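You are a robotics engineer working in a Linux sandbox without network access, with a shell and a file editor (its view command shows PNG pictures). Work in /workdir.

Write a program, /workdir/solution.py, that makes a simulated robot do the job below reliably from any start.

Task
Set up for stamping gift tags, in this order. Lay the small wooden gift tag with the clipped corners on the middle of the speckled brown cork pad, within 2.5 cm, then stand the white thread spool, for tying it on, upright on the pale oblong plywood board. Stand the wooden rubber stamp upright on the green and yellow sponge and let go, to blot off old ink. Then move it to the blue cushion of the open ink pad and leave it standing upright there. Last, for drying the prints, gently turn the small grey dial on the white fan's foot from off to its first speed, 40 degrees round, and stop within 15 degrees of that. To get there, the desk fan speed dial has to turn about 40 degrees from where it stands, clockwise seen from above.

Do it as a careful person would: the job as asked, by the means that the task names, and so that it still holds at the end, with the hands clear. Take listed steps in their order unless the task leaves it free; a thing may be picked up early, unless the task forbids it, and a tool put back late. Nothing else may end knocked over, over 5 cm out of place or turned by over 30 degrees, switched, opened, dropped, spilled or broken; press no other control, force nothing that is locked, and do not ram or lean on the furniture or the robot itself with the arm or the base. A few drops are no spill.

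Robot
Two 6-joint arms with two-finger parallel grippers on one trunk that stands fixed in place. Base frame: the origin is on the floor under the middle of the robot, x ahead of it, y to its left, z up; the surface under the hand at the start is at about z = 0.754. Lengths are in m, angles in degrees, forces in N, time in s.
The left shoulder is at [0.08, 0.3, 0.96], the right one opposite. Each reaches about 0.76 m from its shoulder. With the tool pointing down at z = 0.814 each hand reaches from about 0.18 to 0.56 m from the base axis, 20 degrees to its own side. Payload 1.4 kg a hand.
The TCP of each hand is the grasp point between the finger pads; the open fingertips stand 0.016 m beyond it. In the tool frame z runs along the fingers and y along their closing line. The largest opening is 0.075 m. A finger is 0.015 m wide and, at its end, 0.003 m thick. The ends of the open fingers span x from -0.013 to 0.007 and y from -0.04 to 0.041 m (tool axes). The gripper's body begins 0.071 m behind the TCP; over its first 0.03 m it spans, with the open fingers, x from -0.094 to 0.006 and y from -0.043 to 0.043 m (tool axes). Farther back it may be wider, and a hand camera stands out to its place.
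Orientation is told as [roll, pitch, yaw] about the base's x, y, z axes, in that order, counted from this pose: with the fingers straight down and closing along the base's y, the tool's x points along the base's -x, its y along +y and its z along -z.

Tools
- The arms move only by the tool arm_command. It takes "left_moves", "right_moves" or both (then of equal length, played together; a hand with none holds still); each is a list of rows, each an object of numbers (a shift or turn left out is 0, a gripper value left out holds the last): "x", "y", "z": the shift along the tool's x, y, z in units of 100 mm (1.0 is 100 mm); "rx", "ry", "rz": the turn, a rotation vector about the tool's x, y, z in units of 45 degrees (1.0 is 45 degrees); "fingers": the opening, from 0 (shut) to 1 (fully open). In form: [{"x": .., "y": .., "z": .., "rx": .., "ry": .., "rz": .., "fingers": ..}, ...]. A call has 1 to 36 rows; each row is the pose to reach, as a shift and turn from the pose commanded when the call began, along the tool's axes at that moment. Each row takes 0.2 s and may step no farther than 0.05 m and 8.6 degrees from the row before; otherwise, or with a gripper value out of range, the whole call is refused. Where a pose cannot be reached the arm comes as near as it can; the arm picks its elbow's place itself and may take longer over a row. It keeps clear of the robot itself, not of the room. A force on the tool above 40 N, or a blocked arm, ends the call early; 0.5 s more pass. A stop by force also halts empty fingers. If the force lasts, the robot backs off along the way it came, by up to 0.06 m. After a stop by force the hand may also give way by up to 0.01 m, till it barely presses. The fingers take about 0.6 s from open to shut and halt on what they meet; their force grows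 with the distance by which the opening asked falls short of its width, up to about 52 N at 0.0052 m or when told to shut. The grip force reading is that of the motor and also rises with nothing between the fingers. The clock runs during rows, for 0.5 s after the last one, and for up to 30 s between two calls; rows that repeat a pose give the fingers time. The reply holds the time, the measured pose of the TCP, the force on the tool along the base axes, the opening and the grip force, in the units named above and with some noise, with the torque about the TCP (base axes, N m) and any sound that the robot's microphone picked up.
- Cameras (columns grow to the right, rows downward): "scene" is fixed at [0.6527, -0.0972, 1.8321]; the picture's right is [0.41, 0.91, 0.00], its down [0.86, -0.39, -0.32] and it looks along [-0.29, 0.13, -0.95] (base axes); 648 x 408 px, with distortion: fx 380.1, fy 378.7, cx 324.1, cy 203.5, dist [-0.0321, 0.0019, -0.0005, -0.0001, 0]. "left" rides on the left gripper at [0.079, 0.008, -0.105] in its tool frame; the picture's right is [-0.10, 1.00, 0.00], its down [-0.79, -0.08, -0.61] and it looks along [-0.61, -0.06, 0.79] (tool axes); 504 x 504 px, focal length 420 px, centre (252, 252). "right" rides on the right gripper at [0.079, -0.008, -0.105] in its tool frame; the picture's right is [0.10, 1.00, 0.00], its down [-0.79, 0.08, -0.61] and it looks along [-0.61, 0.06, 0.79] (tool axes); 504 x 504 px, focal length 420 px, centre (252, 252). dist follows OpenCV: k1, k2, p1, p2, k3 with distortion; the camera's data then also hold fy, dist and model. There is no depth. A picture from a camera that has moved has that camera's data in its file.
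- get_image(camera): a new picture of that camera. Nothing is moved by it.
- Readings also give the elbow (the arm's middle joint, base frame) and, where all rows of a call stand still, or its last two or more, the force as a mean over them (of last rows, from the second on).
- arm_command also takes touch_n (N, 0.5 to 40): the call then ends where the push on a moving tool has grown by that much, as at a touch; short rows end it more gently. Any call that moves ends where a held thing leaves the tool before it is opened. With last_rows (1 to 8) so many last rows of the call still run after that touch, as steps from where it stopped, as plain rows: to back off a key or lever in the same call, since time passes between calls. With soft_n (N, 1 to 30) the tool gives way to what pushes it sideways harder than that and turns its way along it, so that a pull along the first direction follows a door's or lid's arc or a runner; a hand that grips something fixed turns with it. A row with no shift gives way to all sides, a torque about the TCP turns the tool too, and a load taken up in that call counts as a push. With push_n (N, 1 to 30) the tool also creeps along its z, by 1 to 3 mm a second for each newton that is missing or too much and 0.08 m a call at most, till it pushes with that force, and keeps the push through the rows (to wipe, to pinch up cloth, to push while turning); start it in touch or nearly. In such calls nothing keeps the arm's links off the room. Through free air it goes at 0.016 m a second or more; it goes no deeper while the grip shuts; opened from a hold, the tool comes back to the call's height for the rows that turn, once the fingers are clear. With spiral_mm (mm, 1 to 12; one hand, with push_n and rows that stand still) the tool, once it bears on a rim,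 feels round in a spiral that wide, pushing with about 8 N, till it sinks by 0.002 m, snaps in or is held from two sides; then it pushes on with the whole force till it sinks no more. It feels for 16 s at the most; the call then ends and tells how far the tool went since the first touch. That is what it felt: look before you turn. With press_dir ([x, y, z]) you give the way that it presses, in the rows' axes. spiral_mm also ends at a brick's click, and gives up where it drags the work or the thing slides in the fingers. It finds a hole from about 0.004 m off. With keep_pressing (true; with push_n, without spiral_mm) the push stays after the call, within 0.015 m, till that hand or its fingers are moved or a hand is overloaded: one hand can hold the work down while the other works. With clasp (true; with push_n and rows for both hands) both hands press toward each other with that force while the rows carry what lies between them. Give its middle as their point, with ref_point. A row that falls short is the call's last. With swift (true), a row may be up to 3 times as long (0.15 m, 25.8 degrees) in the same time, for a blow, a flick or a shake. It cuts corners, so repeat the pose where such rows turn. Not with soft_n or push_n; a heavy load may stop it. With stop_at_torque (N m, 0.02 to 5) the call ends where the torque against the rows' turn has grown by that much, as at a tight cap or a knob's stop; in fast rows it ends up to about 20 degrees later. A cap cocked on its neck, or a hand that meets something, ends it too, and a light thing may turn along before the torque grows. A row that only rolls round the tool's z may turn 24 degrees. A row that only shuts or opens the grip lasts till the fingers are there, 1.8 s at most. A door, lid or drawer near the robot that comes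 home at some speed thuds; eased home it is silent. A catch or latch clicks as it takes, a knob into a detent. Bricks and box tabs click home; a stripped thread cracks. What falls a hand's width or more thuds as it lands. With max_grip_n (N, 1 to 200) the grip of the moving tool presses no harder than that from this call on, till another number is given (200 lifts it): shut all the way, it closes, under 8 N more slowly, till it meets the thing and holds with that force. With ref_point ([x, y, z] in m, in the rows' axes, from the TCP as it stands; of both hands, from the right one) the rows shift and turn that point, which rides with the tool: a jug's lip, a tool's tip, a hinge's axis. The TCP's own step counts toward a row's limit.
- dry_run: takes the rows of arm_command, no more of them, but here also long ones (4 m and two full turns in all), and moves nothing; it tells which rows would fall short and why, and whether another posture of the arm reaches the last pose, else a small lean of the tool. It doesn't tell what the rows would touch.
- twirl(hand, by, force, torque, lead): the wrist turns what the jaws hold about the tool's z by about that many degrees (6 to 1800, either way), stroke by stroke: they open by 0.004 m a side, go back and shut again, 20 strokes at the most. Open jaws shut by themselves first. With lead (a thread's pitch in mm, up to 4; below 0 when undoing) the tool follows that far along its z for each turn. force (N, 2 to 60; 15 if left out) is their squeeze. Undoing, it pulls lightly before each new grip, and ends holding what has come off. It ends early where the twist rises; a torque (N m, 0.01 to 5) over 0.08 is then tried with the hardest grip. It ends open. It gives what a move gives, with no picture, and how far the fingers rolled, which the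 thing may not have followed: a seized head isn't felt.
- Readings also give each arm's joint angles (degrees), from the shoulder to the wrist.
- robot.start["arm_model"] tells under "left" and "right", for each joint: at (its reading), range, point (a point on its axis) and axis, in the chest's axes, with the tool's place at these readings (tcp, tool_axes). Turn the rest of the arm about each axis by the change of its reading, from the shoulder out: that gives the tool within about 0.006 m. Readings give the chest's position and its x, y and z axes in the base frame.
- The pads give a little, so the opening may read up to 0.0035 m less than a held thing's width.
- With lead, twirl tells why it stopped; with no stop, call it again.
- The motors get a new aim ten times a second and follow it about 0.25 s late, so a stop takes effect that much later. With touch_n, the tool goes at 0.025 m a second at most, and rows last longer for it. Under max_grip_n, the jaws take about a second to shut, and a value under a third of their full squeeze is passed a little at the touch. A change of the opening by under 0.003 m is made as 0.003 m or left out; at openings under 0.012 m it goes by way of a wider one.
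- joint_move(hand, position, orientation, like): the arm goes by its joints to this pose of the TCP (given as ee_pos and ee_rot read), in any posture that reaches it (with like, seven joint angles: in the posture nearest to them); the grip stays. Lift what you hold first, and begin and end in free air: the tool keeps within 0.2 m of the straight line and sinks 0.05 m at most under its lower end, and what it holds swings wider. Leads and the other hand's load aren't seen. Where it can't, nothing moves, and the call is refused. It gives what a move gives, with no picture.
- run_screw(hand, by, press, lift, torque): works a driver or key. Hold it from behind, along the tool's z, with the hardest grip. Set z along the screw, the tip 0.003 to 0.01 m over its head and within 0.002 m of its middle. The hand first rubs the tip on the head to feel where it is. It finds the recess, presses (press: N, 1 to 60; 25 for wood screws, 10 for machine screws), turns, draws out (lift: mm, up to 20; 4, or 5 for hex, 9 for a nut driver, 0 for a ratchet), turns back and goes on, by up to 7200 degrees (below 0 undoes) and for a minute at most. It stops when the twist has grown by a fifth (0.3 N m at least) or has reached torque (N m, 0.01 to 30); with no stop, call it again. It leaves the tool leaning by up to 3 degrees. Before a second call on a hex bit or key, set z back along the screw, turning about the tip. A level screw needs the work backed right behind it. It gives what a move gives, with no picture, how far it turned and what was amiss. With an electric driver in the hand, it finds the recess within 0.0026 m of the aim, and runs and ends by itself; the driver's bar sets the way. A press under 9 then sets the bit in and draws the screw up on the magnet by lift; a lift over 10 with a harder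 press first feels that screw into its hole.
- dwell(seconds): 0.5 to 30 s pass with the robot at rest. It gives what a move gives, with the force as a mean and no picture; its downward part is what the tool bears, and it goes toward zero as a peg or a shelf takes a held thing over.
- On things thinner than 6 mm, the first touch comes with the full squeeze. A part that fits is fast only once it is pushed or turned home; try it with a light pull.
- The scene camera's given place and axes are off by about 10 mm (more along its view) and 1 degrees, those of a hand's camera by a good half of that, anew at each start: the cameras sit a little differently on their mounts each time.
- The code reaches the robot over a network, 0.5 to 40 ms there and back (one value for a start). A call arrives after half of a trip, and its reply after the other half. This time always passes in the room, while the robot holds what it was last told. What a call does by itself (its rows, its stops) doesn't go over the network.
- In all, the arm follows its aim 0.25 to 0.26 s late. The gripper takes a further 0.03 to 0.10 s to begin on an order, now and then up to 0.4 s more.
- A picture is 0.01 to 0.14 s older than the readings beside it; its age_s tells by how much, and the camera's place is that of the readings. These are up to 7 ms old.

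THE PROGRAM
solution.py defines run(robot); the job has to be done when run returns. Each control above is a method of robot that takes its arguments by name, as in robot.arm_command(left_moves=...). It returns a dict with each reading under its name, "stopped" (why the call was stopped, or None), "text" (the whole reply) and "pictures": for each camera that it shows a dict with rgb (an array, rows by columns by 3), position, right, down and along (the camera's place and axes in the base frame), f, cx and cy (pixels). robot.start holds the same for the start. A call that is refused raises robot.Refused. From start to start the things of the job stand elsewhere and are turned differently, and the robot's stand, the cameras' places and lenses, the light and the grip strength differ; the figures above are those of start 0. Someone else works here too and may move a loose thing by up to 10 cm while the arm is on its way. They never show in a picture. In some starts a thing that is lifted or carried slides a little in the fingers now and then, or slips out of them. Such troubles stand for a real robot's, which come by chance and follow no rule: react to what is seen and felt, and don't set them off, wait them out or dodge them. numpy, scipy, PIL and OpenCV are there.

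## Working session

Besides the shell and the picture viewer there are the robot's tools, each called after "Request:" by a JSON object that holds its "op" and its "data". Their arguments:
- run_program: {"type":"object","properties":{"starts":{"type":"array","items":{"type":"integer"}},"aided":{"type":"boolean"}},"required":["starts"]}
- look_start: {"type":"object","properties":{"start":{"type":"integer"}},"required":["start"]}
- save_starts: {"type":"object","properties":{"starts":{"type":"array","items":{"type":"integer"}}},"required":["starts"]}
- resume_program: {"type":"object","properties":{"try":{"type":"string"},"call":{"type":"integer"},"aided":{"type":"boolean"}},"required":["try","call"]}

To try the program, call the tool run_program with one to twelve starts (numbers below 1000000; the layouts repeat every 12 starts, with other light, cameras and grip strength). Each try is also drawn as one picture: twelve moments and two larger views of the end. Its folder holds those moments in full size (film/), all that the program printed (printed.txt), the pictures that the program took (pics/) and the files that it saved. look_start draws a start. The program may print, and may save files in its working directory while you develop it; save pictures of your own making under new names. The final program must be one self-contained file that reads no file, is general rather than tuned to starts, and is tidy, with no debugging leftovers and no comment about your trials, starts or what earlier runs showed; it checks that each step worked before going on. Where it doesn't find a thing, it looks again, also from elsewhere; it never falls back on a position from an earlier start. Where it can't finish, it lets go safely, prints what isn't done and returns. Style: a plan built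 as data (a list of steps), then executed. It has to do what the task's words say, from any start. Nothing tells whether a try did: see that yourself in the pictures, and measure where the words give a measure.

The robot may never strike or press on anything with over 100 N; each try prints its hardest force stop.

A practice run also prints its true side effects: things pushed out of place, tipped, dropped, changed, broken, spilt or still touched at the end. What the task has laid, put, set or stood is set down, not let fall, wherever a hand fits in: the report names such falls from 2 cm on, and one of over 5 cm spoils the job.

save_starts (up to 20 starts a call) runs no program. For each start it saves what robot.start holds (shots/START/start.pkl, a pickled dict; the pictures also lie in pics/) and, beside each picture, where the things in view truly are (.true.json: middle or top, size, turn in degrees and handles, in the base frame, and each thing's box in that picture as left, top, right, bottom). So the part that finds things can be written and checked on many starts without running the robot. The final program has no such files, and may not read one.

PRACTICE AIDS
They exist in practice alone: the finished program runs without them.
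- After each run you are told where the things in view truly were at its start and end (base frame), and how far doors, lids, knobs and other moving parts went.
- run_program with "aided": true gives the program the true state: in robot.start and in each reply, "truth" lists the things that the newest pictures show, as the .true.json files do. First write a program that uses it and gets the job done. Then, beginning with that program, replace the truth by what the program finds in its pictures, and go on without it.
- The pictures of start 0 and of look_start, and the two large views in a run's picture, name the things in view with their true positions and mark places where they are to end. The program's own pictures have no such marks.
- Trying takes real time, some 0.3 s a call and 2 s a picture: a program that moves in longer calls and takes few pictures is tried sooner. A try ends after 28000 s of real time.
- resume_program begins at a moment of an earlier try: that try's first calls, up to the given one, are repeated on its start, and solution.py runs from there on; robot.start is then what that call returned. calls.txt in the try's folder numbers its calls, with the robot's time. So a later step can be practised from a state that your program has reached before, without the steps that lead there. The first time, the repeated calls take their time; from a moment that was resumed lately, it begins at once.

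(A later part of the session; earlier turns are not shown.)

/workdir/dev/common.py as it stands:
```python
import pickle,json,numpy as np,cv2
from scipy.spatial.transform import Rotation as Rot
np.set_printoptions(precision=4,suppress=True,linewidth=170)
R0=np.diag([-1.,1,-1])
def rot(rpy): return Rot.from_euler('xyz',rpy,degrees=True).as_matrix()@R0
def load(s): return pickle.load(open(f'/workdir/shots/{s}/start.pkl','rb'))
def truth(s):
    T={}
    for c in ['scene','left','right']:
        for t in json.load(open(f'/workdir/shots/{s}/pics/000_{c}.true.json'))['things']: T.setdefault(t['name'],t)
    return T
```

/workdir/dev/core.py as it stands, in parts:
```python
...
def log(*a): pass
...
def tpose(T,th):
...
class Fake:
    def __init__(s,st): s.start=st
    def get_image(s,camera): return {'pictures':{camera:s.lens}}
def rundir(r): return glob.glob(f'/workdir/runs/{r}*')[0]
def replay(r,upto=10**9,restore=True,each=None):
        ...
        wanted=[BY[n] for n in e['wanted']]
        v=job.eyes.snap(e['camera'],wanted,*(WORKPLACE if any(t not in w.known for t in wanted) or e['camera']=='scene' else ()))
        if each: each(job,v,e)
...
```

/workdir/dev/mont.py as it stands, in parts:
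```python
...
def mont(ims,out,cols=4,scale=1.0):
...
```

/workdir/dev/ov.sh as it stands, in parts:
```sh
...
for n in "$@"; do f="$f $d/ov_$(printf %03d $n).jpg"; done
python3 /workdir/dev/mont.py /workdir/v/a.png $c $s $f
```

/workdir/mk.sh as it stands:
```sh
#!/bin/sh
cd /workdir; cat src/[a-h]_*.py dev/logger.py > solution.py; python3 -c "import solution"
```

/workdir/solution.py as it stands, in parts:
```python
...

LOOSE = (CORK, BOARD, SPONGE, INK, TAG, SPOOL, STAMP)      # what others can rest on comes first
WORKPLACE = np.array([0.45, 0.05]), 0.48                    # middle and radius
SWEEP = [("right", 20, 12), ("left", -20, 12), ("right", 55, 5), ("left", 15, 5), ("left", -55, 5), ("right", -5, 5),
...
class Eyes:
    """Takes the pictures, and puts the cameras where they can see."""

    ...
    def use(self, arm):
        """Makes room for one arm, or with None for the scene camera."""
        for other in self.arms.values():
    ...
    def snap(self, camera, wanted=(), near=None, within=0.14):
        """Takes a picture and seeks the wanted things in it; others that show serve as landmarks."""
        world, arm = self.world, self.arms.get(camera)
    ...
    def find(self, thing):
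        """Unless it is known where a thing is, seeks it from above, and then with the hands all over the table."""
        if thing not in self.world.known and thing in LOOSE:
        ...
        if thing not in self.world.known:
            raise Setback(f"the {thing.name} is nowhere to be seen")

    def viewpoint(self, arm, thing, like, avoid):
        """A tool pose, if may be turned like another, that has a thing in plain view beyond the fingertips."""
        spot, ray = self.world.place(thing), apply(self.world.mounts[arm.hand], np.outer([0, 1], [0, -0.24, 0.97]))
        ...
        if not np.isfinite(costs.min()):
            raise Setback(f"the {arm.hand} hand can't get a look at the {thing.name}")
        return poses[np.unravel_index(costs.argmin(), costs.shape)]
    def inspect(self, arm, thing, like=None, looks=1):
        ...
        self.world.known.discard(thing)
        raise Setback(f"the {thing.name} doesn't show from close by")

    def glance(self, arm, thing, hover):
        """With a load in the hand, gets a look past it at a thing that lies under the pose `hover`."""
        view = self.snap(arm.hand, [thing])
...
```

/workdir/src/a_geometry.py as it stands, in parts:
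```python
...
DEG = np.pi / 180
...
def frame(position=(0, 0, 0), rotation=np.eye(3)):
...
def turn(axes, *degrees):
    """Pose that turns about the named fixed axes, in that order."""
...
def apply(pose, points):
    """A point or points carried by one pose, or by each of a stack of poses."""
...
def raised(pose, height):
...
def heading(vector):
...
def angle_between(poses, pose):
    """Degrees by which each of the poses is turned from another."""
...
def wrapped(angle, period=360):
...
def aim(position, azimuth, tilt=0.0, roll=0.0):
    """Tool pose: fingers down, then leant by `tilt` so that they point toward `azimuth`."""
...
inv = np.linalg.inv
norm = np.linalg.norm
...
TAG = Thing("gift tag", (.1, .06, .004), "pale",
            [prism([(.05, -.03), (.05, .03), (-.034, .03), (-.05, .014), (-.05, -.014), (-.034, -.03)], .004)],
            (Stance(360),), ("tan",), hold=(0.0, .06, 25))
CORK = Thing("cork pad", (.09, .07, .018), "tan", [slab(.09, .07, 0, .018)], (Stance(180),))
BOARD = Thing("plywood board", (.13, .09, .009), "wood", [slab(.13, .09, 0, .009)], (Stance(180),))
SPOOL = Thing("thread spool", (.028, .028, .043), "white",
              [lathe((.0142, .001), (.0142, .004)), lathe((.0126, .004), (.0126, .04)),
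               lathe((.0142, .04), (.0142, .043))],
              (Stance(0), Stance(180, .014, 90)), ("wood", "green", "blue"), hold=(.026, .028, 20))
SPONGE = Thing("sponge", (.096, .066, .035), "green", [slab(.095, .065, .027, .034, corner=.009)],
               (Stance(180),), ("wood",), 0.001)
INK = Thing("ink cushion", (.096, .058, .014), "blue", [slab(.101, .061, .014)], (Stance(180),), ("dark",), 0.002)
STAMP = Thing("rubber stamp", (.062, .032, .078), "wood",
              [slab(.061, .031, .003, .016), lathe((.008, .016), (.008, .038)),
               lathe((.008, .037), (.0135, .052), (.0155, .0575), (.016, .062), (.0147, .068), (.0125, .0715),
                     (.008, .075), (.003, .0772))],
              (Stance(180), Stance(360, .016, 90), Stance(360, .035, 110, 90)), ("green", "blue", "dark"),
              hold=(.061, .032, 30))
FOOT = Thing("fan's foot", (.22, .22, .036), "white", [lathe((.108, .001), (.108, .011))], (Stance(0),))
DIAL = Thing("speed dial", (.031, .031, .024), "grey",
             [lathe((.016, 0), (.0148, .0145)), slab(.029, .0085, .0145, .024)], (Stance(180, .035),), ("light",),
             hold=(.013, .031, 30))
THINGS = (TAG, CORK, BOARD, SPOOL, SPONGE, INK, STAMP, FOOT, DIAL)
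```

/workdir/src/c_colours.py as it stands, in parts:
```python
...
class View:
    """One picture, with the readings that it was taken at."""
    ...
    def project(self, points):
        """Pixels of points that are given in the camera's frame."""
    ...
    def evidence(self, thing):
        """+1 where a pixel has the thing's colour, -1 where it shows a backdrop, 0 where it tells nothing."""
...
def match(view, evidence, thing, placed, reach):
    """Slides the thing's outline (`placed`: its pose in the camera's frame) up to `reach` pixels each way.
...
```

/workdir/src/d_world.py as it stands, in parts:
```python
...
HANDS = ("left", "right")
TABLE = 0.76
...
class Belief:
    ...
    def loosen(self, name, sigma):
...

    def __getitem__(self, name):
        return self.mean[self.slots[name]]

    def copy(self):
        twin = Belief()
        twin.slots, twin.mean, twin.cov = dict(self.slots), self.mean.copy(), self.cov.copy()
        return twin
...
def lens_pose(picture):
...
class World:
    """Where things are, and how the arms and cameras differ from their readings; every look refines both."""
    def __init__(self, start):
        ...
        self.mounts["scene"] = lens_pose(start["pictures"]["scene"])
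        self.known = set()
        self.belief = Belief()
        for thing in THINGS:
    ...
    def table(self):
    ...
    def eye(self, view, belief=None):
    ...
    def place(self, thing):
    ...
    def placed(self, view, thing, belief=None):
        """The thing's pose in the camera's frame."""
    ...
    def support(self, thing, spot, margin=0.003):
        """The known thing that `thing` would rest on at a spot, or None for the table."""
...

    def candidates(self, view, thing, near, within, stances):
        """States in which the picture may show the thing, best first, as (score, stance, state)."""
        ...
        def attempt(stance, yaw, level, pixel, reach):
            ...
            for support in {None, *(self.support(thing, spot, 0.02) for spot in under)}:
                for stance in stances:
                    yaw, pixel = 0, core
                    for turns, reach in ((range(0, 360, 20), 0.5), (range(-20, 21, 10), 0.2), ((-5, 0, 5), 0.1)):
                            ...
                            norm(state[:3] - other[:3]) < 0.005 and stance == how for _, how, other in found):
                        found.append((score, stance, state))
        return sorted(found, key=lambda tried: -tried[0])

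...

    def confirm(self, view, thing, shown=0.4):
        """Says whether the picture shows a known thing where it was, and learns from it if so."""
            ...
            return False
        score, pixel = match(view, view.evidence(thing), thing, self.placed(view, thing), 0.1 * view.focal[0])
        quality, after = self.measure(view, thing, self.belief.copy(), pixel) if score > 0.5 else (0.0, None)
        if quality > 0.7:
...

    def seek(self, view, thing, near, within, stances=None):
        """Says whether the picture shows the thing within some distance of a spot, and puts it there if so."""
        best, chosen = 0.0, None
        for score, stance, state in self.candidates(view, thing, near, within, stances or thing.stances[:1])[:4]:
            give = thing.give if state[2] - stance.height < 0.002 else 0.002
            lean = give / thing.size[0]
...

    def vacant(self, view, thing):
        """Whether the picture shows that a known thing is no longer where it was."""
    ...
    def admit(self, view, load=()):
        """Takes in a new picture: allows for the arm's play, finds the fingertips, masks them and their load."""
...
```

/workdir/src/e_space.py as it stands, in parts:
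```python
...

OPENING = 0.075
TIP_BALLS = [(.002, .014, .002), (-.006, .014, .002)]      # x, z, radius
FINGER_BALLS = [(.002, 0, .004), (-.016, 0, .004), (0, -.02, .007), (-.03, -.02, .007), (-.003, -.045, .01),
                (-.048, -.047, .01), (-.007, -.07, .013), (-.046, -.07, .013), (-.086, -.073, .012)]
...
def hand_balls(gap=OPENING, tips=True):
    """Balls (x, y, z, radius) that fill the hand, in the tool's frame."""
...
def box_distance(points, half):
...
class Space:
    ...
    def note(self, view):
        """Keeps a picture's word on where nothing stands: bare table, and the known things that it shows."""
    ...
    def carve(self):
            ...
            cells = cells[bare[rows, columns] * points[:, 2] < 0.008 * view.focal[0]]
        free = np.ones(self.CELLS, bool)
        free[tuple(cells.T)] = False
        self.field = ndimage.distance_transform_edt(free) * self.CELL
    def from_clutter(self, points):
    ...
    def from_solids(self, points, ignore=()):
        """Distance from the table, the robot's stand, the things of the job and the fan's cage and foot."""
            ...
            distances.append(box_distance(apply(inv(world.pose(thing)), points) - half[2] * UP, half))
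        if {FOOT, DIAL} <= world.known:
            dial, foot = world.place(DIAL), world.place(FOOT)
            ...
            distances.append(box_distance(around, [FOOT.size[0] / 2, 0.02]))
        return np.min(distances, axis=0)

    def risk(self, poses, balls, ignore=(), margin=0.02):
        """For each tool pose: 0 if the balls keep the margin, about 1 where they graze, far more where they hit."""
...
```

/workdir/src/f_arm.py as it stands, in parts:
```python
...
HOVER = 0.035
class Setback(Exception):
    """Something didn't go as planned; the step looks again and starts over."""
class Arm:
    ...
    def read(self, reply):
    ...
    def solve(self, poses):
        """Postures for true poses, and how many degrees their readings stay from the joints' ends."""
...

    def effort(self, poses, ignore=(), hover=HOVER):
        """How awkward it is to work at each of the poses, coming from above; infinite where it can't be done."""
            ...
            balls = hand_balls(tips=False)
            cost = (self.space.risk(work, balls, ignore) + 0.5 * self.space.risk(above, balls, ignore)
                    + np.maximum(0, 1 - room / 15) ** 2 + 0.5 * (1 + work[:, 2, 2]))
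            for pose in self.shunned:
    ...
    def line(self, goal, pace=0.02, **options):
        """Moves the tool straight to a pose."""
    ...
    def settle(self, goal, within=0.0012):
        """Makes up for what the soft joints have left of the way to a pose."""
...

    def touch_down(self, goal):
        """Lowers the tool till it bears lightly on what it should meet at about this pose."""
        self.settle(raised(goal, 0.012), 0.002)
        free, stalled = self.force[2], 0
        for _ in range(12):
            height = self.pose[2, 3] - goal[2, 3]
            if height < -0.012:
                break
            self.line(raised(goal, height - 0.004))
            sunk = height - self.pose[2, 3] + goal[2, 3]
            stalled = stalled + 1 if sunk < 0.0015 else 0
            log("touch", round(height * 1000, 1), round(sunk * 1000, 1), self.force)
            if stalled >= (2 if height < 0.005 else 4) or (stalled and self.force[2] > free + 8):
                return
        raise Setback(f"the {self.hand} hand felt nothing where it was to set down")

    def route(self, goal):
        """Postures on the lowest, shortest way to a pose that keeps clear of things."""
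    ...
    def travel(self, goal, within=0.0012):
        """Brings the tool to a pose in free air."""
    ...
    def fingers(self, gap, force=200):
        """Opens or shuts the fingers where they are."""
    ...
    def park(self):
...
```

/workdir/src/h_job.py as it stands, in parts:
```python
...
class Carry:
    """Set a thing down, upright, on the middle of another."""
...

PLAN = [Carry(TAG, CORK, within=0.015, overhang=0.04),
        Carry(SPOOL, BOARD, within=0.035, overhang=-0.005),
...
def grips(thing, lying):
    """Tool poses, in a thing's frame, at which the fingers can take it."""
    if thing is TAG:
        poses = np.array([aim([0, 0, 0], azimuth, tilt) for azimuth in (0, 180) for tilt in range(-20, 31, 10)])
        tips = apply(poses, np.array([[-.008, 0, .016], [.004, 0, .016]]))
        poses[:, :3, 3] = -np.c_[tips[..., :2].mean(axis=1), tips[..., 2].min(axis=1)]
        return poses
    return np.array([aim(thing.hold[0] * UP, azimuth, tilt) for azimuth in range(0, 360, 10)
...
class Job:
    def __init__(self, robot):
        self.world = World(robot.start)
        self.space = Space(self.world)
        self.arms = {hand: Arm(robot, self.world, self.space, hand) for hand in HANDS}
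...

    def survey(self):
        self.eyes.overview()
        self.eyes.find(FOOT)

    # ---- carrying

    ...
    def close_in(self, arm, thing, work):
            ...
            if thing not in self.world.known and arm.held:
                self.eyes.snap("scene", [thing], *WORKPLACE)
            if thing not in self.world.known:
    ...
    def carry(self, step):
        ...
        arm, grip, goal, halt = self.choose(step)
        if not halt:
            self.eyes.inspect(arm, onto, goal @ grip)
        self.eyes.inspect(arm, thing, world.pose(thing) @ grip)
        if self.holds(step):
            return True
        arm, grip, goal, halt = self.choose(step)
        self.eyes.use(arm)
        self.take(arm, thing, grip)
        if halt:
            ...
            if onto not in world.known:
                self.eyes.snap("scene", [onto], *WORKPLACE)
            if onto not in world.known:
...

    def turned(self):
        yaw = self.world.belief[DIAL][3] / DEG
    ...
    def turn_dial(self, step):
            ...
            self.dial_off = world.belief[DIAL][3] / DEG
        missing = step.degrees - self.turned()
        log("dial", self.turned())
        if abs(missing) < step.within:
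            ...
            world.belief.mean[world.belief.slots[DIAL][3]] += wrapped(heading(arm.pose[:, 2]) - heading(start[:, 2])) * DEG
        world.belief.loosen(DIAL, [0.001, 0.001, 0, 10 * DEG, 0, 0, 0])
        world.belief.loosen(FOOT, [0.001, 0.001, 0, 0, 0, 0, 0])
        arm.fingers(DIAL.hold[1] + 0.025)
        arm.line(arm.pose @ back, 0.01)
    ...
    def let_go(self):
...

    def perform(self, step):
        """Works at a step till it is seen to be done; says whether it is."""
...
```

```bash
cd /workdir && python3 - <<'EOF'
import re
def sub(path, old, new, count=1):
    s = open(path).read()
    assert s.count(old) >= 1, (path, old)
    open(path, 'w').write(s.replace(old, new, count))

# ---- world
p='src/d_world.py'
sub(p, '''    def __getitem__(self, name):
        return self.mean[self.slots[name]]
''', '''    def __getitem__(self, name):
        return self.mean[self.slots[name]]

    def doubt(self, name):
        return np.sqrt(self.cov[self.slots[name], self.slots[name]].sum())
''')
sub(p, '''        self.known = set()
''', '''        self.known, self.phantoms = set(), []
''')
sub(p, '''        score, pixel = match(view, view.evidence(thing), thing, self.placed(view, thing), 0.1 * view.focal[0])
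''', '''        reach = 0.06 + 1.5 * self.belief.doubt(view.camera + " joints") if view.camera in HANDS else 0.02
        score, pixel = match(view, view.evidence(thing), thing, self.placed(view, thing), reach * view.focal[0])
''')
sub(p, '''    def confirm(self, view, thing, shown=0.4):''', '''    def confirm(self, view, thing, shown):''')
sub(p, '''    def seek(self, view, thing, near, within, stances=None):
        """Says whether the picture shows the thing within some distance of a spot, and puts it there if so."""
        best, chosen = 0.0, None
        for score, stance, state in self.candidates(view, thing, near, within, stances or thing.stances[:1])[:4]:
''', '''    def seek(self, view, thing, near, within):
        """Says whether the picture shows the thing within some distance of a spot, and puts it there if so."""
        best, chosen = 1.15, None
        for score, stance, state in self.candidates(view, thing, near, within)[:4]:
            score -= 0.3 * sum(other is thing and norm(spot[:2] - state[:2]) < 0.04 for other, spot in self.phantoms)
''')
sub(p, '''    def candidates(self, view, thing, near, within, stances):''', '''    def candidates(self, view, thing, near, within):''')
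sub(p, '''                for stance in stances:
''', '''                for stance in thing.stances:
''')
sub(p, '''    def vacant(self, view, thing):''', '''    def forget(self, thing):
        """Notes that a thing is not where it was taken to be."""
        self.known.discard(thing)
        self.phantoms = [*self.phantoms[-3:], (thing, self.place(thing))]

    def vacant(self, view, thing):''')

# ---- space
p='src/e_space.py'
sub(p, '''        free = np.ones(self.CELLS, bool)
''', '''        if FOOT in self.world.known:
            beside_fan = norm((cells * self.CELL + self.CORNER - self.world.place(FOOT))[:, :2], axis=1) > 0.125
            cells = cells[beside_fan]
        free = np.ones(self.CELLS, bool)
''')
s=open(p).read()
a=s.index('        if {FOOT, DIAL} <= world.known:'); b=s.index('        return np.min(distances, axis=0)')
s=s[:a]+'''        if FOOT in world.known:
            foot = world.place(FOOT)
            around = np.stack([norm((points - foot)[..., :2], axis=-1), points[..., 2] - world.table], axis=-1)
            distances.append(box_distance(around, [FOOT.size[0] / 2, 0.02]))
            if DIAL in world.known:
                dial = world.place(DIAL)
                local = apply(inv(frame([*dial[:2], world.table + CAGE_HEIGHT]) @ turn("z", heading(foot - dial))), points)
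                around = np.stack([local[..., 0] - 0.065, norm(local[..., 1:], axis=-1)], axis=-1)
                distances.append(box_distance(around, [0.03, 0.084]) - 0.05)
            else:
                distances.append(box_distance(around - [0, CAGE_HEIGHT], [0.15, 0.15]))
'''+s[b:]
s=s.replace('OPENING = 0.075\n','OPENING = 0.075\nCAGE_HEIGHT = 0.265\n')
open(p,'w').write(s)

# ---- arm
p='src/f_arm.py'
sub(p, 'def effort(self, poses, ignore=(), hover=HOVER):', 'def effort(self, poses, ignore=(), hover=HOVER, margin=0.02):')
sub(p, '''            cost = (self.space.risk(work, balls, ignore) + 0.5 * self.space.risk(above, balls, ignore)
''', '''            cost = (self.space.risk(work, balls, ignore, margin) + 0.5 * self.space.risk(above, balls, ignore, margin)
''')
s=open(p).read()
a=s.index('    def touch_down('); b=s.index('    def route(')
s=s[:a]+'''    def touch_down(self, goal):
        """Lowers the tool till it bears lightly on what it should meet at about this pose."""
        self.settle(raised(goal, 0.012), 0.002)
        free, heights = self.force[2], [self.pose[2, 3] - goal[2, 3]]
        while heights[-1] > -0.01 and len(heights) < 14:
            self.line(raised(goal, heights[-1] - 0.004) if heights[-1] > 0.005 else raised(self.pose, -0.004))
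            heights.append(self.pose[2, 3] - goal[2, 3])
            log("touch", np.round(np.array(heights[-2:]) * 1000, 1), self.force)
            steps = 2 if heights[-1] < 0.005 else 4
            slowed = heights[-2] - heights[-1] < 0.002
            stalled = len(heights) > steps and heights[-1 - steps] - heights[-1] < 0.0035
            if self.stopped or slowed and (stalled or self.force[2] > free + 8):
                return
        raise Setback(f"the {self.hand} hand felt nothing where it was to set down")

'''+s[b:]
open(p,'w').write(s)
EOF
cat > src/g_eyes.py <<'EOF'


# ---------------------------------------------------------------- looking

LOOSE = (CORK, BOARD, SPONGE, INK, TAG, SPOOL, STAMP)      # what others can rest on comes first
WORKPLACE = np.array([0.45, 0.05]), 0.48                    # middle and radius
NEAR, MIDWAY, FAR = (0.25, 0), (0.33, 15), (0.36, 38)       # reach and tilt of a hand that looks from above
SURVEY = [("right", 35, NEAR), ("right", 48, MIDWAY), ("right", 38, FAR), ("right", 8, FAR),
          ("left", -15, NEAR), ("left", -52, MIDWAY), ("left", -12, MIDWAY), ("left", -5, FAR)]
SEARCH = [("left", -35, FAR), ("left", -55, NEAR), ("left", 22, NEAR), ("left", 22, MIDWAY), ("left", 25, FAR),
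          ("right", 60, NEAR), ("right", 5, NEAR), ("right", 10, MIDWAY), *SURVEY]


class Eyes:
    """Takes the pictures, and puts the cameras where they can see."""

    def __init__(self, robot, world, space, arms):
        self.robot, self.world, self.space, self.arms = robot, world, space, arms

    def use(self, arm):
        """Makes room for one arm, or with None for the scene camera."""
        for other in self.arms.values():
            if other is not arm and not other.held:
                other.park()

    def snap(self, camera, wanted=()):
        """Takes a picture and seeks the wanted things in it; others that show serve as landmarks."""
        world, arm = self.world, self.arms.get(camera)
        lens = self.robot.get_image(camera=camera)["pictures"][camera]
        if arm is None:
            view = View(camera, lens)
        else:
            view = View(camera, lens, arm.posture, lens_pose(lens) @ inv(world.mounts[camera]), arm.gap)
            world.admit(view, [apply(inv(arm.grip), part) for part in arm.held.parts] if arm.held else ())
        for thing in THINGS:
            world.confirm(view, thing, 0.2 if thing in wanted else 0.85)
        for thing in wanted:
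            if thing in world.known - view.seen:
                gone = world.vacant(view, thing)
                if not world.seek(view, thing, world.place(thing), thing.size[0] / 2 + (0.12 if gone else 0.02)) and gone:
                    world.forget(thing)
            elif thing is DIAL and DIAL not in world.known and FOOT in view.seen:
                world.seek(view, DIAL, world.place(FOOT), FOOT.size[0] / 2)
            elif thing is not DIAL and thing not in world.known:
                world.seek(view, thing, *WORKPLACE)
        self.space.note(view)
        log("snap", view, wanted)
        return view

    def overview(self):
        self.use(None)
        held = {arm.held for arm in self.arms.values()}
        return self.snap("scene", [thing for thing in LOOSE if thing not in held])

    def look_down(self, hand, azimuth, stance, wanted):
        arm, (reach, tilt) = self.arms[hand], stance
        self.use(arm)
        arm.travel(frame([*arm.chain.base[:2], TABLE + 0.19]) @ turn("z", azimuth) @ aim([reach, 0, 0], 0, tilt), 0.015)
        self.snap(hand, wanted)

    def survey(self):
        """Looks the table over from above and with both hands, which also tells how true each arm reads."""
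        self.overview()
        for hand, azimuth, stance in SURVEY:
            self.look_down(hand, azimuth, stance, [FOOT] if stance is FAR and FOOT not in self.world.known else [])

    def find(self, thing):
        """Unless it is known where a thing is, seeks it from above, and then with the hands all over the table."""
        if thing not in self.world.known and thing in LOOSE:
            self.overview()
        for hand, azimuth, stance in SEARCH:
            if thing not in self.world.known:
                self.look_down(hand, azimuth, stance, [thing])
        if thing not in self.world.known:
            raise Setback(f"the {thing.name} is nowhere to be seen")

    def viewpoint(self, arm, thing, like, avoid):
        """A tool pose, if may be turned like another, that has a thing in plain view beyond the fingertips."""
        spot, ray = self.world.place(thing), apply(self.world.mounts[arm.hand], np.outer([0, 1], [0, -0.24, 0.97]))
        radial = heading(spot - arm.chain.base)
        turns = np.array([aim([0, 0, 0], radial + azimuth, tilt)
                          for azimuth in range(-100, 101, 10) for tilt in range(-10, 51, 10)])
        ranges = max(0.19, thing.size[0] + 0.1) + np.array([0, 0.03, 0.07, 0.12, 0.18])
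        poses = np.array([frame(spot) @ turns @ frame(-ray[0] - far * (ray[1] - ray[0])) for far in ranges])
        lenses = apply(poses, ray[0])
        sight = np.array([spot + share * (lenses - spot) for share in np.arange(0.25, 1, 0.08)])
        blocked = np.minimum(self.space.from_solids(sight, [thing]), self.space.from_clutter(sight)) < 0.012
        costs = arm.effort(poses, hover=0, margin=0.04) + 2 * ranges[:, None] + 0.1 * blocked.sum(axis=0)
        if like is not None:
            costs += 0.004 * angle_between(poses, like)
        for pose in avoid:
            costs += 0.03 * np.maximum(0, 25 - angle_between(poses, pose))
        if not np.isfinite(costs.min()):
            raise Setback(f"the {arm.hand} hand can't get a look at the {thing.name}")
        return poses[np.unravel_index(costs.argmin(), costs.shape)]

    def inspect(self, arm, thing, like=None, looks=1):
        """Measures a thing, and what it rests on, from close by with the hand that is to work on it."""
        tried = []
        for _ in range(looks + 3):
            if thing is not DIAL:
                self.find(thing)
            if thing not in self.world.known:
                break
            self.use(arm)
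            expected = self.world.place(thing)
            pose = self.viewpoint(arm, thing, like, tried)
            arm.travel(pose, 0.004)
            wanted = [FOOT, DIAL] if thing in (FOOT, DIAL) else [self.world.support(thing, expected), thing]
            seen = thing in self.snap(arm.hand, [each for each in wanted if each]).seen
            if seen and norm(self.world.place(thing) - expected) > 0.035:
                continue
            tried.append(pose)
            looks -= seen
            if not looks:
                return
        self.world.forget(thing)
        raise Setback(f"the {thing.name} doesn't show from close by")

    def glance(self, arm, thing, hover):
        """With a load in the hand, gets a look past it at a thing that lies under the pose `hover`."""
        view = self.snap(arm.hand, [thing])
        if thing in self.world.known:
            steps, shares = np.arange(-0.16, 0.17, 0.02), np.linspace(-0.5, 0.5, 5)
            poses = np.array([frame([x, y, z]) @ hover for x in steps for y in steps for z in (0, 0.03)])
            top = np.array([(x, y, 1) for x in shares for y in shares]) * thing.size
            shown = view.shown(apply(inv(poses @ self.world.mounts[arm.hand]) @ self.world.pose(thing), top))
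            detour = norm((poses - hover)[:, :3, 3] * [1, 1, 3], axis=1) + norm((poses - arm.pose)[:, :3, 3], axis=1) / 2
            costs = arm.effort(poses, hover=0) + self.space.risk(poses, arm.balls) + 3 * detour - 4 * np.minimum(shown, 0.65)
            log("glance", shown.max(), shown[costs.argmin()])
            arm.travel(poses[costs.argmin()], 0.006)
            self.snap(arm.hand, [thing])
EOF
python3 - <<'EOF'
def sub(path, old, new, count=1):
    s = open(path).read()
    assert s.count(old) >= 1, (path, old)
    open(path, 'w').write(s.replace(old, new, count))
sub('/workdir/src/a_geometry.py','THINGS = (TAG, CORK, BOARD, SPOOL, SPONGE, INK, STAMP, FOOT, DIAL)','LOOSE = (SPONGE, INK, BOARD, CORK, TAG, SPOOL, STAMP)      # what others can rest on comes first\nTHINGS = (*LOOSE, FOOT, DIAL)')
sub('/workdir/src/g_eyes.py','LOOSE = (CORK, BOARD, SPONGE, INK, TAG, SPOOL, STAMP)      # what others can rest on comes first\n','')
p='/workdir/src/h_job.py'
sub(p,'Carry(TAG, CORK, within=0.015, overhang=0.04)','Carry(TAG, CORK, within=0.019, overhang=0.04)')
sub(p,'''        self.world = World(robot.start)
''','''        self.troubles = Setback, robot.Refused
        self.world = World(robot.start)
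''')
sub(p,'''    def survey(self):
        self.eyes.overview()
        self.eyes.find(FOOT)

''','')
sub(p,'self.eyes.snap("scene", [thing], *WORKPLACE)','self.eyes.snap("scene", [thing])')
sub(p,'self.eyes.snap("scene", [onto], *WORKPLACE)','self.eyes.snap("scene", [onto])')
sub(p,'''        if thing is TAG:
            arm.touch_down(pose)
''','''        if thing is TAG:
            if self.world.support(TAG, pose[:3, 3]):
                arm.fingers(TAG.hold[1] + 0.008)
            arm.touch_down(pose)
''')
sub(p,'''        if not halt:
            self.eyes.inspect(arm, onto, goal @ grip)
''','''        if not halt and world.support(thing, world.place(thing)) is not onto:
            self.eyes.inspect(arm, onto, goal @ grip)
''')
sub(p,'''            return True
        arm, grip, goal, halt = self.choose(step)
''','''            return True
        self.eyes.find(onto)
        arm, grip, goal, halt = self.choose(step)
''')
s=open(p).read()
a=s.index('    def turned(self):'); b=s.index('        missing = step.degrees')
s=s[:a]+'''    def dial_setting(self):
        """The dial's angle on the fan, clockwise."""
        return heading(self.world.place(FOOT) - self.world.place(DIAL)) - heading(self.world.pose(DIAL)[:, 0])

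    def turn_dial(self, step):
        world = self.world
        self.eyes.find(FOOT)
        arm = min(self.arms.values(), key=lambda arm: norm(world.place(FOOT) - arm.chain.base))
        if DIAL not in world.known:
            self.eyes.inspect(arm, FOOT)
        if DIAL not in world.known:
            arm.shunned.append(arm.pose)
            raise Setback(f"the {DIAL.name} doesn't show")
        self.eyes.inspect(arm, DIAL, looks=2)
        if self.dial_off is None:
            self.dial_off = self.dial_setting()
        turned = wrapped(self.dial_setting() - self.dial_off - 45, 180) + 45
'''+s[b:]
s=s.replace('missing = step.degrees - self.turned()','missing = step.degrees - turned').replace('log("dial", self.turned())','log("dial", turned, self.dial_setting())')
s=s.replace('''        world.belief.loosen(DIAL, [0.001, 0.001, 0, 10 * DEG, 0, 0, 0])
        world.belief.loosen(FOOT, [0.001, 0.001, 0, 0, 0, 0, 0])
''','''        world.belief.loosen(DIAL, [0.005, 0.005, 0, 10 * DEG, 0, 0, 0])
        world.belief.loosen(FOOT, [0.005, 0.005, 0, 0, 0, 0, 0])
''')
a=s.index('    def perform(self, step):')
s=s[:a]+'''    def attempt(self, action, tries=3):
        """Runs an action till it gets through without a setback and doesn't answer False; says whether it did."""
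        for _ in range(tries):
            try:
                if action() is not False:
                    return True
            except self.troubles as trouble:
                print(f"Setback: {trouble}.")
        return False

    def work_at(self, step):
        """One go at a step; says whether it is then seen to be done."""
        self.let_go()
        return bool(self.carry(step) if isinstance(step, Carry) else self.turn_dial(step))

    def execute(self, plan):
        """Takes the steps in their order; gives those that aren't done."""
        for index, step in enumerate(plan):
            if not self.attempt(lambda: self.work_at(step), tries=10):
                return plan[index:]
            print(f"Done: {step}.")
        return []

    def lapsed(self, plan):
        """The steps whose result is to last, but doesn't show from above with the hands clear."""
        seen = self.eyes.overview().seen
        lasting = {step.thing: step for step in plan if isinstance(step, Carry)}
        return [step for step in lasting.values() if step.thing not in seen or not self.holds(step)]


def run(robot):
    job = Job(robot)
    log("job", job)
    job.attempt(job.eyes.survey)
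    undone = job.execute(PLAN)
    if not undone:
        job.attempt(lambda: undone.extend(job.execute(job.lapsed(PLAN))))
    job.attempt(job.let_go)
    job.attempt(lambda: job.eyes.use(None))
    for step in undone:
        print(f"Not done: {step}.")
'''
open(p,'w').write(s)
sub('/workdir/dev/core.py',"v=job.eyes.snap(e['camera'],wanted,*(WORKPLACE if any(t not in w.known for t in wanted) or e['camera']=='scene' else ()))","v=job.eyes.snap(e['camera'],wanted)")
sub('/workdir/dev/core.py',"    def __init__(s,st): s.start=st","    Refused=KeyError\n    def __init__(s,st): s.start=st")
EOF
cat > dev/t3.py <<'EOF'
from core import *
st=load(0); job=Job(Fake(st))
for hand,az,(r,t) in SEARCH:
    a=job.arms[hand]; p=frame([*a.chain.base[:2], TABLE + 0.19]) @ turn("z", az) @ aim([r, 0, 0], 0, t)
    print(hand,az,r,t,a.solve(p)[1],job.space.risk(p[None],hand_balls()))
t0=time.time(); miss={}
for s in range(60):
    st=load(s); f=Fake(st); job=Job(f); f.lens=st['pictures']['scene']; v=job.eyes.snap('scene',LOOSE); T=truth(s); out=''
    E={th:(job.world.place(th)[:2]-tpose(T,th)[:2]) for th in v.seen if th is not INK and tpose(T,th) is not None}
    med=np.median(list(E.values()),axis=0)
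    for th in LOOSE:
        if th not in v.seen: out+=' miss-'+th.name.split()[-1]
        elif th in E and norm(E[th]-med)>0.02: out+=f' WRONG-{th.name} {np.round(E[th]*1000)}'
        elif job.world.pose(th)[2,2]<.8: out+=' LYING-'+th.name
    if out: print(s,s%12,out)
print(time.time()-t0)
EOF
sh mk.sh; cd dev; python3 t3.py
```

```text
left -35 0.36 38 [54.1022] [0.]
left -55 0.25 0 [19.1652] [0.]
left 22 0.25 0 [19.1652] [0.]
left 22 0.33 15 [33.0009] [0.]
left 25 0.36 38 [54.1022] [0.]
right 60 0.25 0 [19.1706] [0.]
right 5 0.25 0 [19.1706] [0.]
right 10 0.33 15 [33.0021] [0.]
right 35 0.25 0 [19.1706] [0.]
right 48 0.33 15 [33.0021] [0.]
right 38 0.36 38 [54.104] [0.]
right 8 0.36 38 [54.104] [0.]
left -15 0.25 0 [19.1652] [0.]
left -52 0.33 15 [33.0009] [0.]
left -12 0.33 15 [33.0009] [0.]
left -5 0.36 38 [54.1022] [0.]
4 4  LYING-rubber stamp
13 1  miss-stamp
16 4  WRONG-rubber stamp [384. 492.]
19 7  miss-stamp
28 4  miss-stamp
31 7  miss-stamp
38 2  WRONG-thread spool [490. 121.]
40 4  LYING-rubber stamp
43 7  WRONG-cork pad [365.  -0.]
50 2  WRONG-plywood board [266.  -6.]
55 7  WRONG-cork pad [350.   6.] WRONG-rubber stamp [140. 527.]
56 8  WRONG-plywood board [299.  13.]
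258.6741666793823
```

```bash
cd /workdir/dev && cat > t4.py <<'EOF'
from core import *
ims=[]
for s,ths in [(4,[STAMP]),(13,[STAMP]),(16,[STAMP]),(19,[STAMP]),(28,[STAMP]),(38,[SPOOL]),(43,[CORK]),(50,[BOARD]),(55,[STAMP]),(56,[BOARD])]:
    st=load(s); f=Fake(st); job=Job(f); f.lens=st['pictures']['scene']; v=job.eyes.snap('scene',ths); T=truth(s); w=job.world
    th=ths[0]; tp=tpose(T,th)
    print(s,[(round(sc,2),stn.lean,np.round(x[:2],3)) for sc,stn,x in w.candidates(v,th,*WORKPLACE)[:4]], tp)
    row=[]
    for p in [np.array([*tp[:2],.79]), w.place(th) if th in w.known else np.array([*tp[:2],.79])]:
        c=np.int32(v.project(apply(inv(w.eye(v)),p))); 
        im=np.pad(v.lens['rgb'][...,::-1],((40,40),(40,40),(0,0)))[c[1]+5:c[1]+75,c[0]+5:c[0]+75]
        row.append(cv2.resize(im,None,fx=2,fy=2,interpolation=cv2.INTER_CUBIC))
    ev=np.pad(v.evidence(th),40); c=np.int32(v.project(apply(inv(w.eye(v)),np.array([*tp[:2],.79]))))
    row.append(cv2.resize(np.uint8(ev[c[1]+5:c[1]+75,c[0]+5:c[0]+75]*127+127),None,fx=2,fy=2,interpolation=0)[...,None].repeat(3,2))
    ims.append(np.vstack(row))
mont(ims,'/workdir/v/a.png',10)
EOF
python3 t4.py
```

```text
4 [(0.76, 110, array([ 0.408, -0.171])), (0.75, 0.0, array([ 0.463, -0.202])), (0.74, 0.0, array([ 0.431, -0.177])), (0.71, 90, array([ 0.477, -0.217]))] [  0.436  -0.181 -20.   ]
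13 [(0.84, 0.0, array([ 0.466, -0.214])), (0.7, 0.0, array([0.41 , 0.093])), (0.66, 0.0, array([ 0.395, -0.279])), (0.66, 110, array([ 0.465, -0.188]))] [   0.4     -0.272 -131.   ]
16 [(0.77, 0.0, array([0.805, 0.303])), (0.76, 0.0, array([ 0.455, -0.21 ])), (0.75, 0.0, array([ 0.418, -0.184])), (0.75, 110, array([ 0.398, -0.177]))] [  0.436  -0.181 -20.   ]
19 [(0.84, 0.0, array([ 0.49 , -0.228])), (0.83, 0.0, array([0.535, 0.432])), (0.81, 110, array([0.537, 0.41 ])), (0.76, 110, array([ 0.367, -0.237]))] [  0.362  -0.235 -49.   ]
28 [(0.85, 90, array([ 0.468, -0.205])), (0.78, 110, array([ 0.409, -0.17 ])), (0.77, 0.0, array([ 0.449, -0.193])), (0.72, 110, array([ 0.458, -0.216]))] [  0.436  -0.181 -20.   ]
38 [(0.7, 90, array([0.764, 0.283])), (0.69, 0.0, array([0.27 , 0.185])), (0.68, 90, array([0.77 , 0.306])), (0.63, 90, array([ 0.822, -0.037]))] [ 0.264  0.178 34.   ]
43 [(0.81, 0.0, array([0.846, 0.301])), (0.77, 0.0, array([0.481, 0.302]))] [  0.495   0.305 -97.   ]
50 [(0.84, 0.0, array([0.859, 0.309])), (0.71, 0.0, array([0.568, 0.283]))] [  0.584   0.312 -16.   ]
55 [(0.99, 0.0, array([0.495, 0.304])), (0.92, 0.0, array([ 0.34 , -0.208])), (0.85, 0.0, array([ 0.452, -0.18 ])), (0.82, 110, array([0.493, 0.276]))] [  0.362  -0.235 -49.   ]
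56 [(0.84, 0.0, array([0.868, 0.325])), (0.73, 0.0, array([0.552, 0.308])), (0.71, 0.0, array([0.431, 0.324])), (0.55, 0.0, array([0.418, 0.11 ]))] [   0.561    0.315 -179.   ]
```

View /workdir/v/a.png

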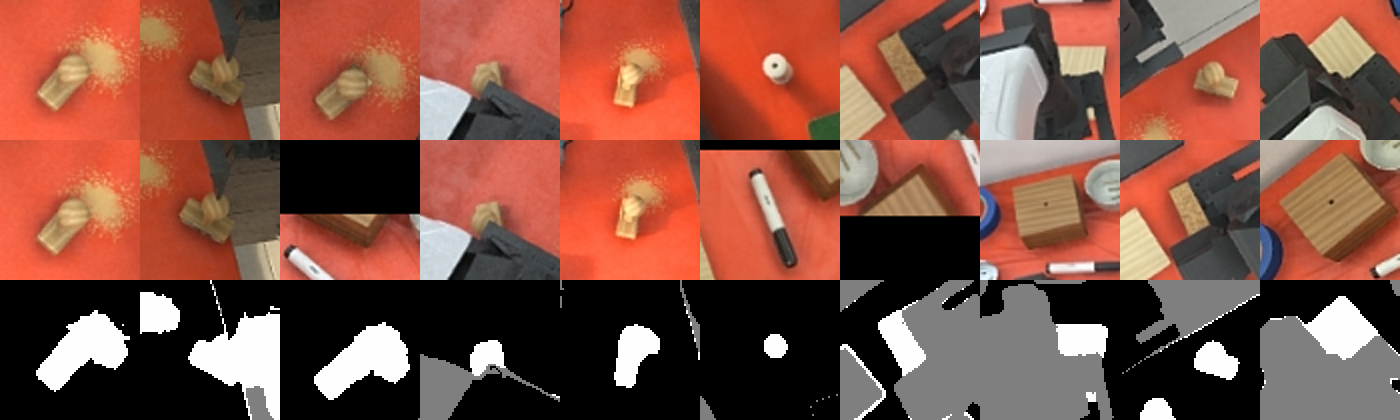

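```bash
cd /workdir && python3 - <<'EOF'
def sub(path, old, new, count=1):
    s = open(path).read()
    assert s.count(old) >= 1, (path, old)
    open(path, 'w').write(s.replace(old, new, count))
p='src/d_world.py'
sub(p,'''        for score, stance, state in self.candidates(view, thing, near, within)[:4]:
            score -= 0.3 * sum(other is thing and norm(spot[:2] - state[:2]) < 0.04 for other, spot in self.phantoms)
''','''        for score, stance, state in self.candidates(view, thing, near, within)[:6]:
''')
sub(p,'''                        found.append((score, stance, state))
''','''                        found.append((score - self.oddness(thing, stance, state), stance, state))
''')
sub(p,'''    def candidates(self''','''    def oddness(self, thing, stance, state):
        """What speaks against a find: it lies on its side, is far out, or is where a close look showed none."""
        far = min(norm((state[:3] - chain.base)[:2]) for chain in self.chains.values())
        return (0.08 * bool(stance.lean) + 2 * max(0, far - 0.64)
                + 0.25 * sum(other is thing and norm(spot[:2] - state[:2]) < 0.04 for other, spot in self.phantoms))

    def candidates(self''')
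p='src/g_eyes.py'
sub(p,'''            self.look_down(hand, azimuth, stance, [FOOT] if stance is FAR and FOOT not in self.world.known else [])
''','''            self.look_down(hand, azimuth, stance, [thing for thing in (*LOOSE, FOOT) if thing not in self.world.known])
''')
EOF
sh mk.sh
```

```text
(no output)
```

Request:
{"op": "run_program", "data": {"starts": [1,2,4,5], "aided": true}}

```text
start 1: the program ran to its end; ended at 482 s after 305 calls; force stops 0; side effects: none; picture: runs/011_start1/film.png
truly, at the start (base frame, m): plywood gift tag middle [0.417, 0.131, 0.762], turned -90.0 degrees; cork pad middle [0.436, 0.242, 0.769], turned 4.0 degrees; thread spool middle [0.216, 0.165, 0.781], turned 107.0 degrees; plywood base board middle [0.638, 0.303, 0.764], turned 102.0 degrees; rubber stamp middle [0.4, -0.272, 0.799], turned -131.0 degrees; sponge middle [0.318, -0.083, 0.776]; ink top [0.64, 0.158, 0.774], turned 163.0 degrees; desk fan speed dial middle [0.665, -0.18, 0.807], turned to 0.0 degrees (shut 0.0, open 120.0); rough wood block middle [0.512, 0.478, 0.782], turned -77.0 degrees; glue gun switch middle [0.535, -0.069, 0.862], slid to 0.0 (shut 0.0, open 0.008); hot glue gun middle [0.515, -0.054, 0.81], turned 142.0 degrees; ink pad middle [0.63, 0.123, 0.768], turned 163.0 degrees; desk fan vanes middle [0.693, -0.18, 1.025], turned to 0.0 degrees (shut 0.0, open 180.0); desk fan middle [0.735, -0.18, 0.959], turned -90.0 degrees; marker pen middle [0.745, 0.29, 0.769], turned -104.0 degrees; art brush middle [0.68, -0.56, 0.865], turned -80.0 degrees
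truly, at the end (base frame, m): plywood gift tag middle [0.434, 0.248, 0.78], turned 4.0 degrees; cork pad middle [0.435, 0.249, 0.769], turned 4.0 degrees; thread spool middle [0.64, 0.303, 0.79], turned -164.0 degrees; plywood base board middle [0.638, 0.303, 0.764], turned 102.0 degrees; rubber stamp middle [0.643, 0.157, 0.813], turned -18.0 degrees; sponge middle [0.317, -0.081, 0.776]; ink top [0.641, 0.158, 0.774], turned 163.0 degrees; desk fan speed dial middle [0.671, -0.172, 0.807], turned to 46.4 degrees (shut 0.0, open 120.0); rough wood block middle [0.512, 0.478, 0.782], turned -77.0 degrees; ice-cream stick middle [0.519, 0.455, 0.806], turned -65.0 degrees; art brush middle [0.68, -0.56, 0.865], turned -80.0 degrees
truly, parts that move: desk fan speed dial turns from 0 (shut) to 120 (open) degrees: 0 at the start, 0 to 46.4 on the way, 46.4 at the end; glue gun switch slides from 0 (shut) to 8 (open) mm: 0 at the start, 0 to 0 on the way, 0 at the end; desk fan vanes turns from 0 (shut) to 180 (open) degrees: 0 at the start, -0.1 to 37570.7 on the way, 37570.7 at the end; glue gun trigger slides from 0 (shut) to 12 (open) mm: -0 at the start, -0 to -0 on the way, -0 at the end
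Done: put the gift tag on the cork pad.
Done: put the thread spool on the plywood board.
Done: put the rubber stamp on the sponge.
Done: put the rubber stamp on the ink cushion.
Done: turn the speed dial by 40 degrees.

start 2: the program ran to its end; ended at 388 s after 228 calls; force stops 0; side effects: none; picture: runs/011_start2/film.png
truly, at the start (base frame, m): plywood gift tag middle [0.454, 0.093, 0.762], turned -90.0 degrees; cork pad middle [0.413, 0.2, 0.769], turned 67.0 degrees; thread spool middle [0.264, 0.178, 0.781], turned 34.0 degrees; plywood base board middle [0.584, 0.312, 0.764], turned -16.0 degrees; rubber stamp middle [0.409, -0.193, 0.799], turned 100.0 degrees; sponge middle [0.276, 0.05, 0.776]; ink top [0.625, 0.116, 0.774], turned -3.0 degrees; desk fan speed dial middle [0.665, -0.18, 0.807], turned to 0.0 degrees (shut 0.0, open 120.0); ice-cream stick middle [0.519, 0.455, 0.806], turned -65.0 degrees; rough wood block middle [0.512, 0.478, 0.782], turned -77.0 degrees; hot glue gun middle [0.515, -0.054, 0.81], turned 142.0 degrees; glue gun trigger middle [0.521, -0.058, 0.799], slid to -0.0 (shut 0.0, open 0.012); ink pad middle [0.627, 0.152, 0.768], turned -3.0 degrees; desk fan vanes middle [0.693, -0.18, 1.025], turned to 0.0 degrees (shut 0.0, open 180.0); desk fan middle [0.735, -0.18, 0.959], turned -90.0 degrees; marker pen middle [0.745, 0.29, 0.769], turned -104.0 degrees
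truly, at the end (base frame, m): plywood gift tag middle [0.412, 0.201, 0.78], turned -113.0 degrees; cork pad middle [0.413, 0.2, 0.769], turned 67.0 degrees; thread spool middle [0.584, 0.313, 0.79], turned 27.0 degrees; plywood base board middle [0.584, 0.312, 0.764], turned -16.0 degrees; rubber stamp middle [0.628, 0.116, 0.813], turned -2.0 degrees; sponge middle [0.276, 0.05, 0.776]; ink top [0.627, 0.115, 0.774], turned -3.0 degrees; desk fan speed dial middle [0.668, -0.175, 0.807], turned to 40.8 degrees (shut 0.0, open 120.0); rough wood block middle [0.512, 0.478, 0.782], turned -77.0 degrees; ice-cream stick middle [0.519, 0.455, 0.806], turned -65.0 degrees; art brush middle [0.68, -0.56, 0.865], turned -80.0 degrees
truly, parts that move: desk fan speed dial turns from 0 (shut) to 120 (open) degrees: 0 at the start, 0 to 40.8 on the way, 40.8 at the end; glue gun trigger slides from 0 (shut) to 12 (open) mm: -0 at the start, -0 to -0 on the way, -0 at the end; desk fan vanes turns from 0 (shut) to 180 (open) degrees: 0 at the start, 0 to 39820.2 on the way, 39820.2 at the end; glue gun switch slides from 0 (shut) to 8 (open) mm: 0 at the start, 0 to 0.1 on the way, 0 at the end
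Done: put the gift tag on the cork pad.
Done: put the thread spool on the plywood board.
Done: put the rubber stamp on the sponge.
Done: put the rubber stamp on the ink cushion.
Done: turn the speed dial by 40 degrees.

start 4: the program ran to its end; ended at 354 s after 220 calls; force stops 0; side effects: none; picture: runs/011_start4/film.png
truly, at the start (base frame, m): plywood gift tag middle [0.454, 0.106, 0.762], turned -90.0 degrees; cork pad middle [0.391, 0.315, 0.769], turned 136.0 degrees; thread spool middle [0.288, 0.291, 0.781], turned -99.0 degrees; plywood base board middle [0.57, 0.273, 0.764], turned -92.0 degrees; rubber stamp middle [0.436, -0.181, 0.799], turned -20.0 degrees; sponge middle [0.322, 0.03, 0.776]; ink top [0.564, 0.14, 0.774], turned -90.0 degrees; desk fan speed dial middle [0.665, -0.18, 0.807], turned to 0.0 degrees (shut 0.0, open 120.0); rough wood block middle [0.512, 0.478, 0.782], turned -77.0 degrees; glue gun switch middle [0.535, -0.069, 0.862], slid to 0.0 (shut 0.0, open 0.008); ink pad middle [0.6, 0.14, 0.768], turned -90.0 degrees; hot glue gun middle [0.515, -0.054, 0.81], turned 142.0 degrees; desk fan vanes middle [0.693, -0.18, 1.025], turned to 0.0 degrees (shut 0.0, open 180.0); desk fan middle [0.735, -0.18, 0.959], turned -90.0 degrees; marker pen middle [0.745, 0.29, 0.769], turned -104.0 degrees; art brush middle [0.68, -0.56, 0.865], turned -80.0 degrees
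truly, at the end (base frame, m): plywood gift tag middle [0.393, 0.317, 0.78], turned -42.0 degrees; cork pad middle [0.394, 0.318, 0.769], turned 136.0 degrees; thread spool middle [0.568, 0.27, 0.79], turned 0.0 degrees; plywood base board middle [0.563, 0.271, 0.764], turned -92.0 degrees; rubber stamp middle [0.566, 0.139, 0.813], turned -88.0 degrees; sponge middle [0.322, 0.03, 0.776]; ink top [0.564, 0.14, 0.774], turned -90.0 degrees; desk fan speed dial middle [0.67, -0.17, 0.807], turned to 42.9 degrees (shut 0.0, open 120.0); ice-cream stick middle [0.519, 0.455, 0.806], turned -65.0 degrees; rough wood block middle [0.512, 0.478, 0.782], turned -77.0 degrees; art brush middle [0.68, -0.56, 0.865], turned -80.0 degrees
truly, parts that move: desk fan speed dial turns from 0 (shut) to 120 (open) degrees: 0 at the start, 0 to 42.9 on the way, 42.9 at the end; glue gun switch slides from 0 (shut) to 8 (open) mm: 0 at the start, 0 to 0 on the way, 0 at the end; desk fan vanes turns from 0 (shut) to 180 (open) degrees: 0 at the start, -0.1 to 39895.9 on the way, 39895.9 at the end; glue gun trigger slides from 0 (shut) to 12 (open) mm: -0 at the start, -0 to -0 on the way, -0 at the end
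Done: put the gift tag on the cork pad.
Done: put the thread spool on the plywood board.
Done: put the rubber stamp on the sponge.
Done: put the rubber stamp on the ink cushion.
Done: turn the speed dial by 40 degrees.

start 5: the program ran to its end; ended at 358 s after 222 calls; force stops 0; side effects: none; picture: runs/011_start5/film.png
truly, at the start (base frame, m): plywood gift tag middle [0.431, 0.083, 0.762], turned -90.0 degrees; cork pad middle [0.43, 0.283, 0.769], turned -136.0 degrees; thread spool middle [0.337, 0.231, 0.781], turned 71.0 degrees; plywood base board middle [0.578, 0.261, 0.764], turned 112.0 degrees; rubber stamp middle [0.36, -0.231, 0.799], turned -174.0 degrees; sponge middle [0.296, 0.009, 0.776]; ink top [0.552, 0.057, 0.774], turned -2.0 degrees; desk fan speed dial middle [0.665, -0.23, 0.807], turned to 0.0 degrees (shut 0.0, open 120.0); ice-cream stick middle [0.519, 0.405, 0.806], turned -65.0 degrees; drawing pin middle [0.516, 0.44, 0.81], turned -70.0 degrees; rough wood block middle [0.512, 0.428, 0.782], turned -77.0 degrees; hot glue gun middle [0.515, -0.104, 0.81], turned 142.0 degrees; glue gun trigger middle [0.521, -0.108, 0.799], slid to -0.0 (shut 0.0, open 0.012); ink pad middle [0.553, 0.093, 0.768], turned -2.0 degrees; desk fan vanes middle [0.693, -0.23, 1.025], turned to 0.0 degrees (shut 0.0, open 180.0); desk fan middle [0.735, -0.23, 0.959], turned -90.0 degrees
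truly, at the end (base frame, m): plywood gift tag middle [0.43, 0.285, 0.78], turned -116.0 degrees; cork pad middle [0.43, 0.283, 0.769], turned -136.0 degrees; thread spool middle [0.58, 0.263, 0.79], turned -146.0 degrees; plywood base board middle [0.578, 0.261, 0.764], turned 112.0 degrees; rubber stamp middle [0.554, 0.055, 0.813], turned 178.0 degrees; sponge middle [0.295, 0.01, 0.776]; ink top [0.552, 0.057, 0.774], turned -2.0 degrees; desk fan speed dial middle [0.666, -0.232, 0.807], turned to 40.4 degrees (shut 0.0, open 120.0); rough wood block middle [0.512, 0.428, 0.782], turned -77.0 degrees; ice-cream stick middle [0.519, 0.405, 0.806], turned -65.0 degrees; chequered paper vanes middle [0.53, 0.815, 0.769], its own corners [[0.421, 0.866, 0.765], [0.479, 0.706, 0.764], [0.536, 0.812, 0.765], [0.581, 0.924, 0.764]], 79% lying open; chequered pinwheel hub middle [0.53, 0.815, 0.763], turned to 0.0 degrees (shut 0.0, open 360.0)
truly, parts that move: desk fan speed dial turns from 0 (shut) to 120 (open) degrees: 0 at the start, 0 to 40.4 on the way, 40.4 at the end; glue gun trigger slides from 0 (shut) to 12 (open) mm: -0 at the start, -0 to -0 on the way, -0 at the end; desk fan vanes turns from 0 (shut) to 180 (open) degrees: 0 at the start, 0 to 40831.1 on the way, 40831.1 at the end; chequered pinwheel hub turns from 0 (shut) to 360 (open) degrees: 0 at the start, 0 to 0 on the way, 0 at the end; glue gun switch slides from 0 (shut) to 8 (open) mm: 0 at the start, 0 to 0 on the way, 0 at the end
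Done: put the gift tag on the cork pad.
Done: put the thread spool on the plywood board.
Done: put the rubber stamp on the sponge.
Done: put the rubber stamp on the ink cushion.
Done: turn the speed dial by 40 degrees.
```

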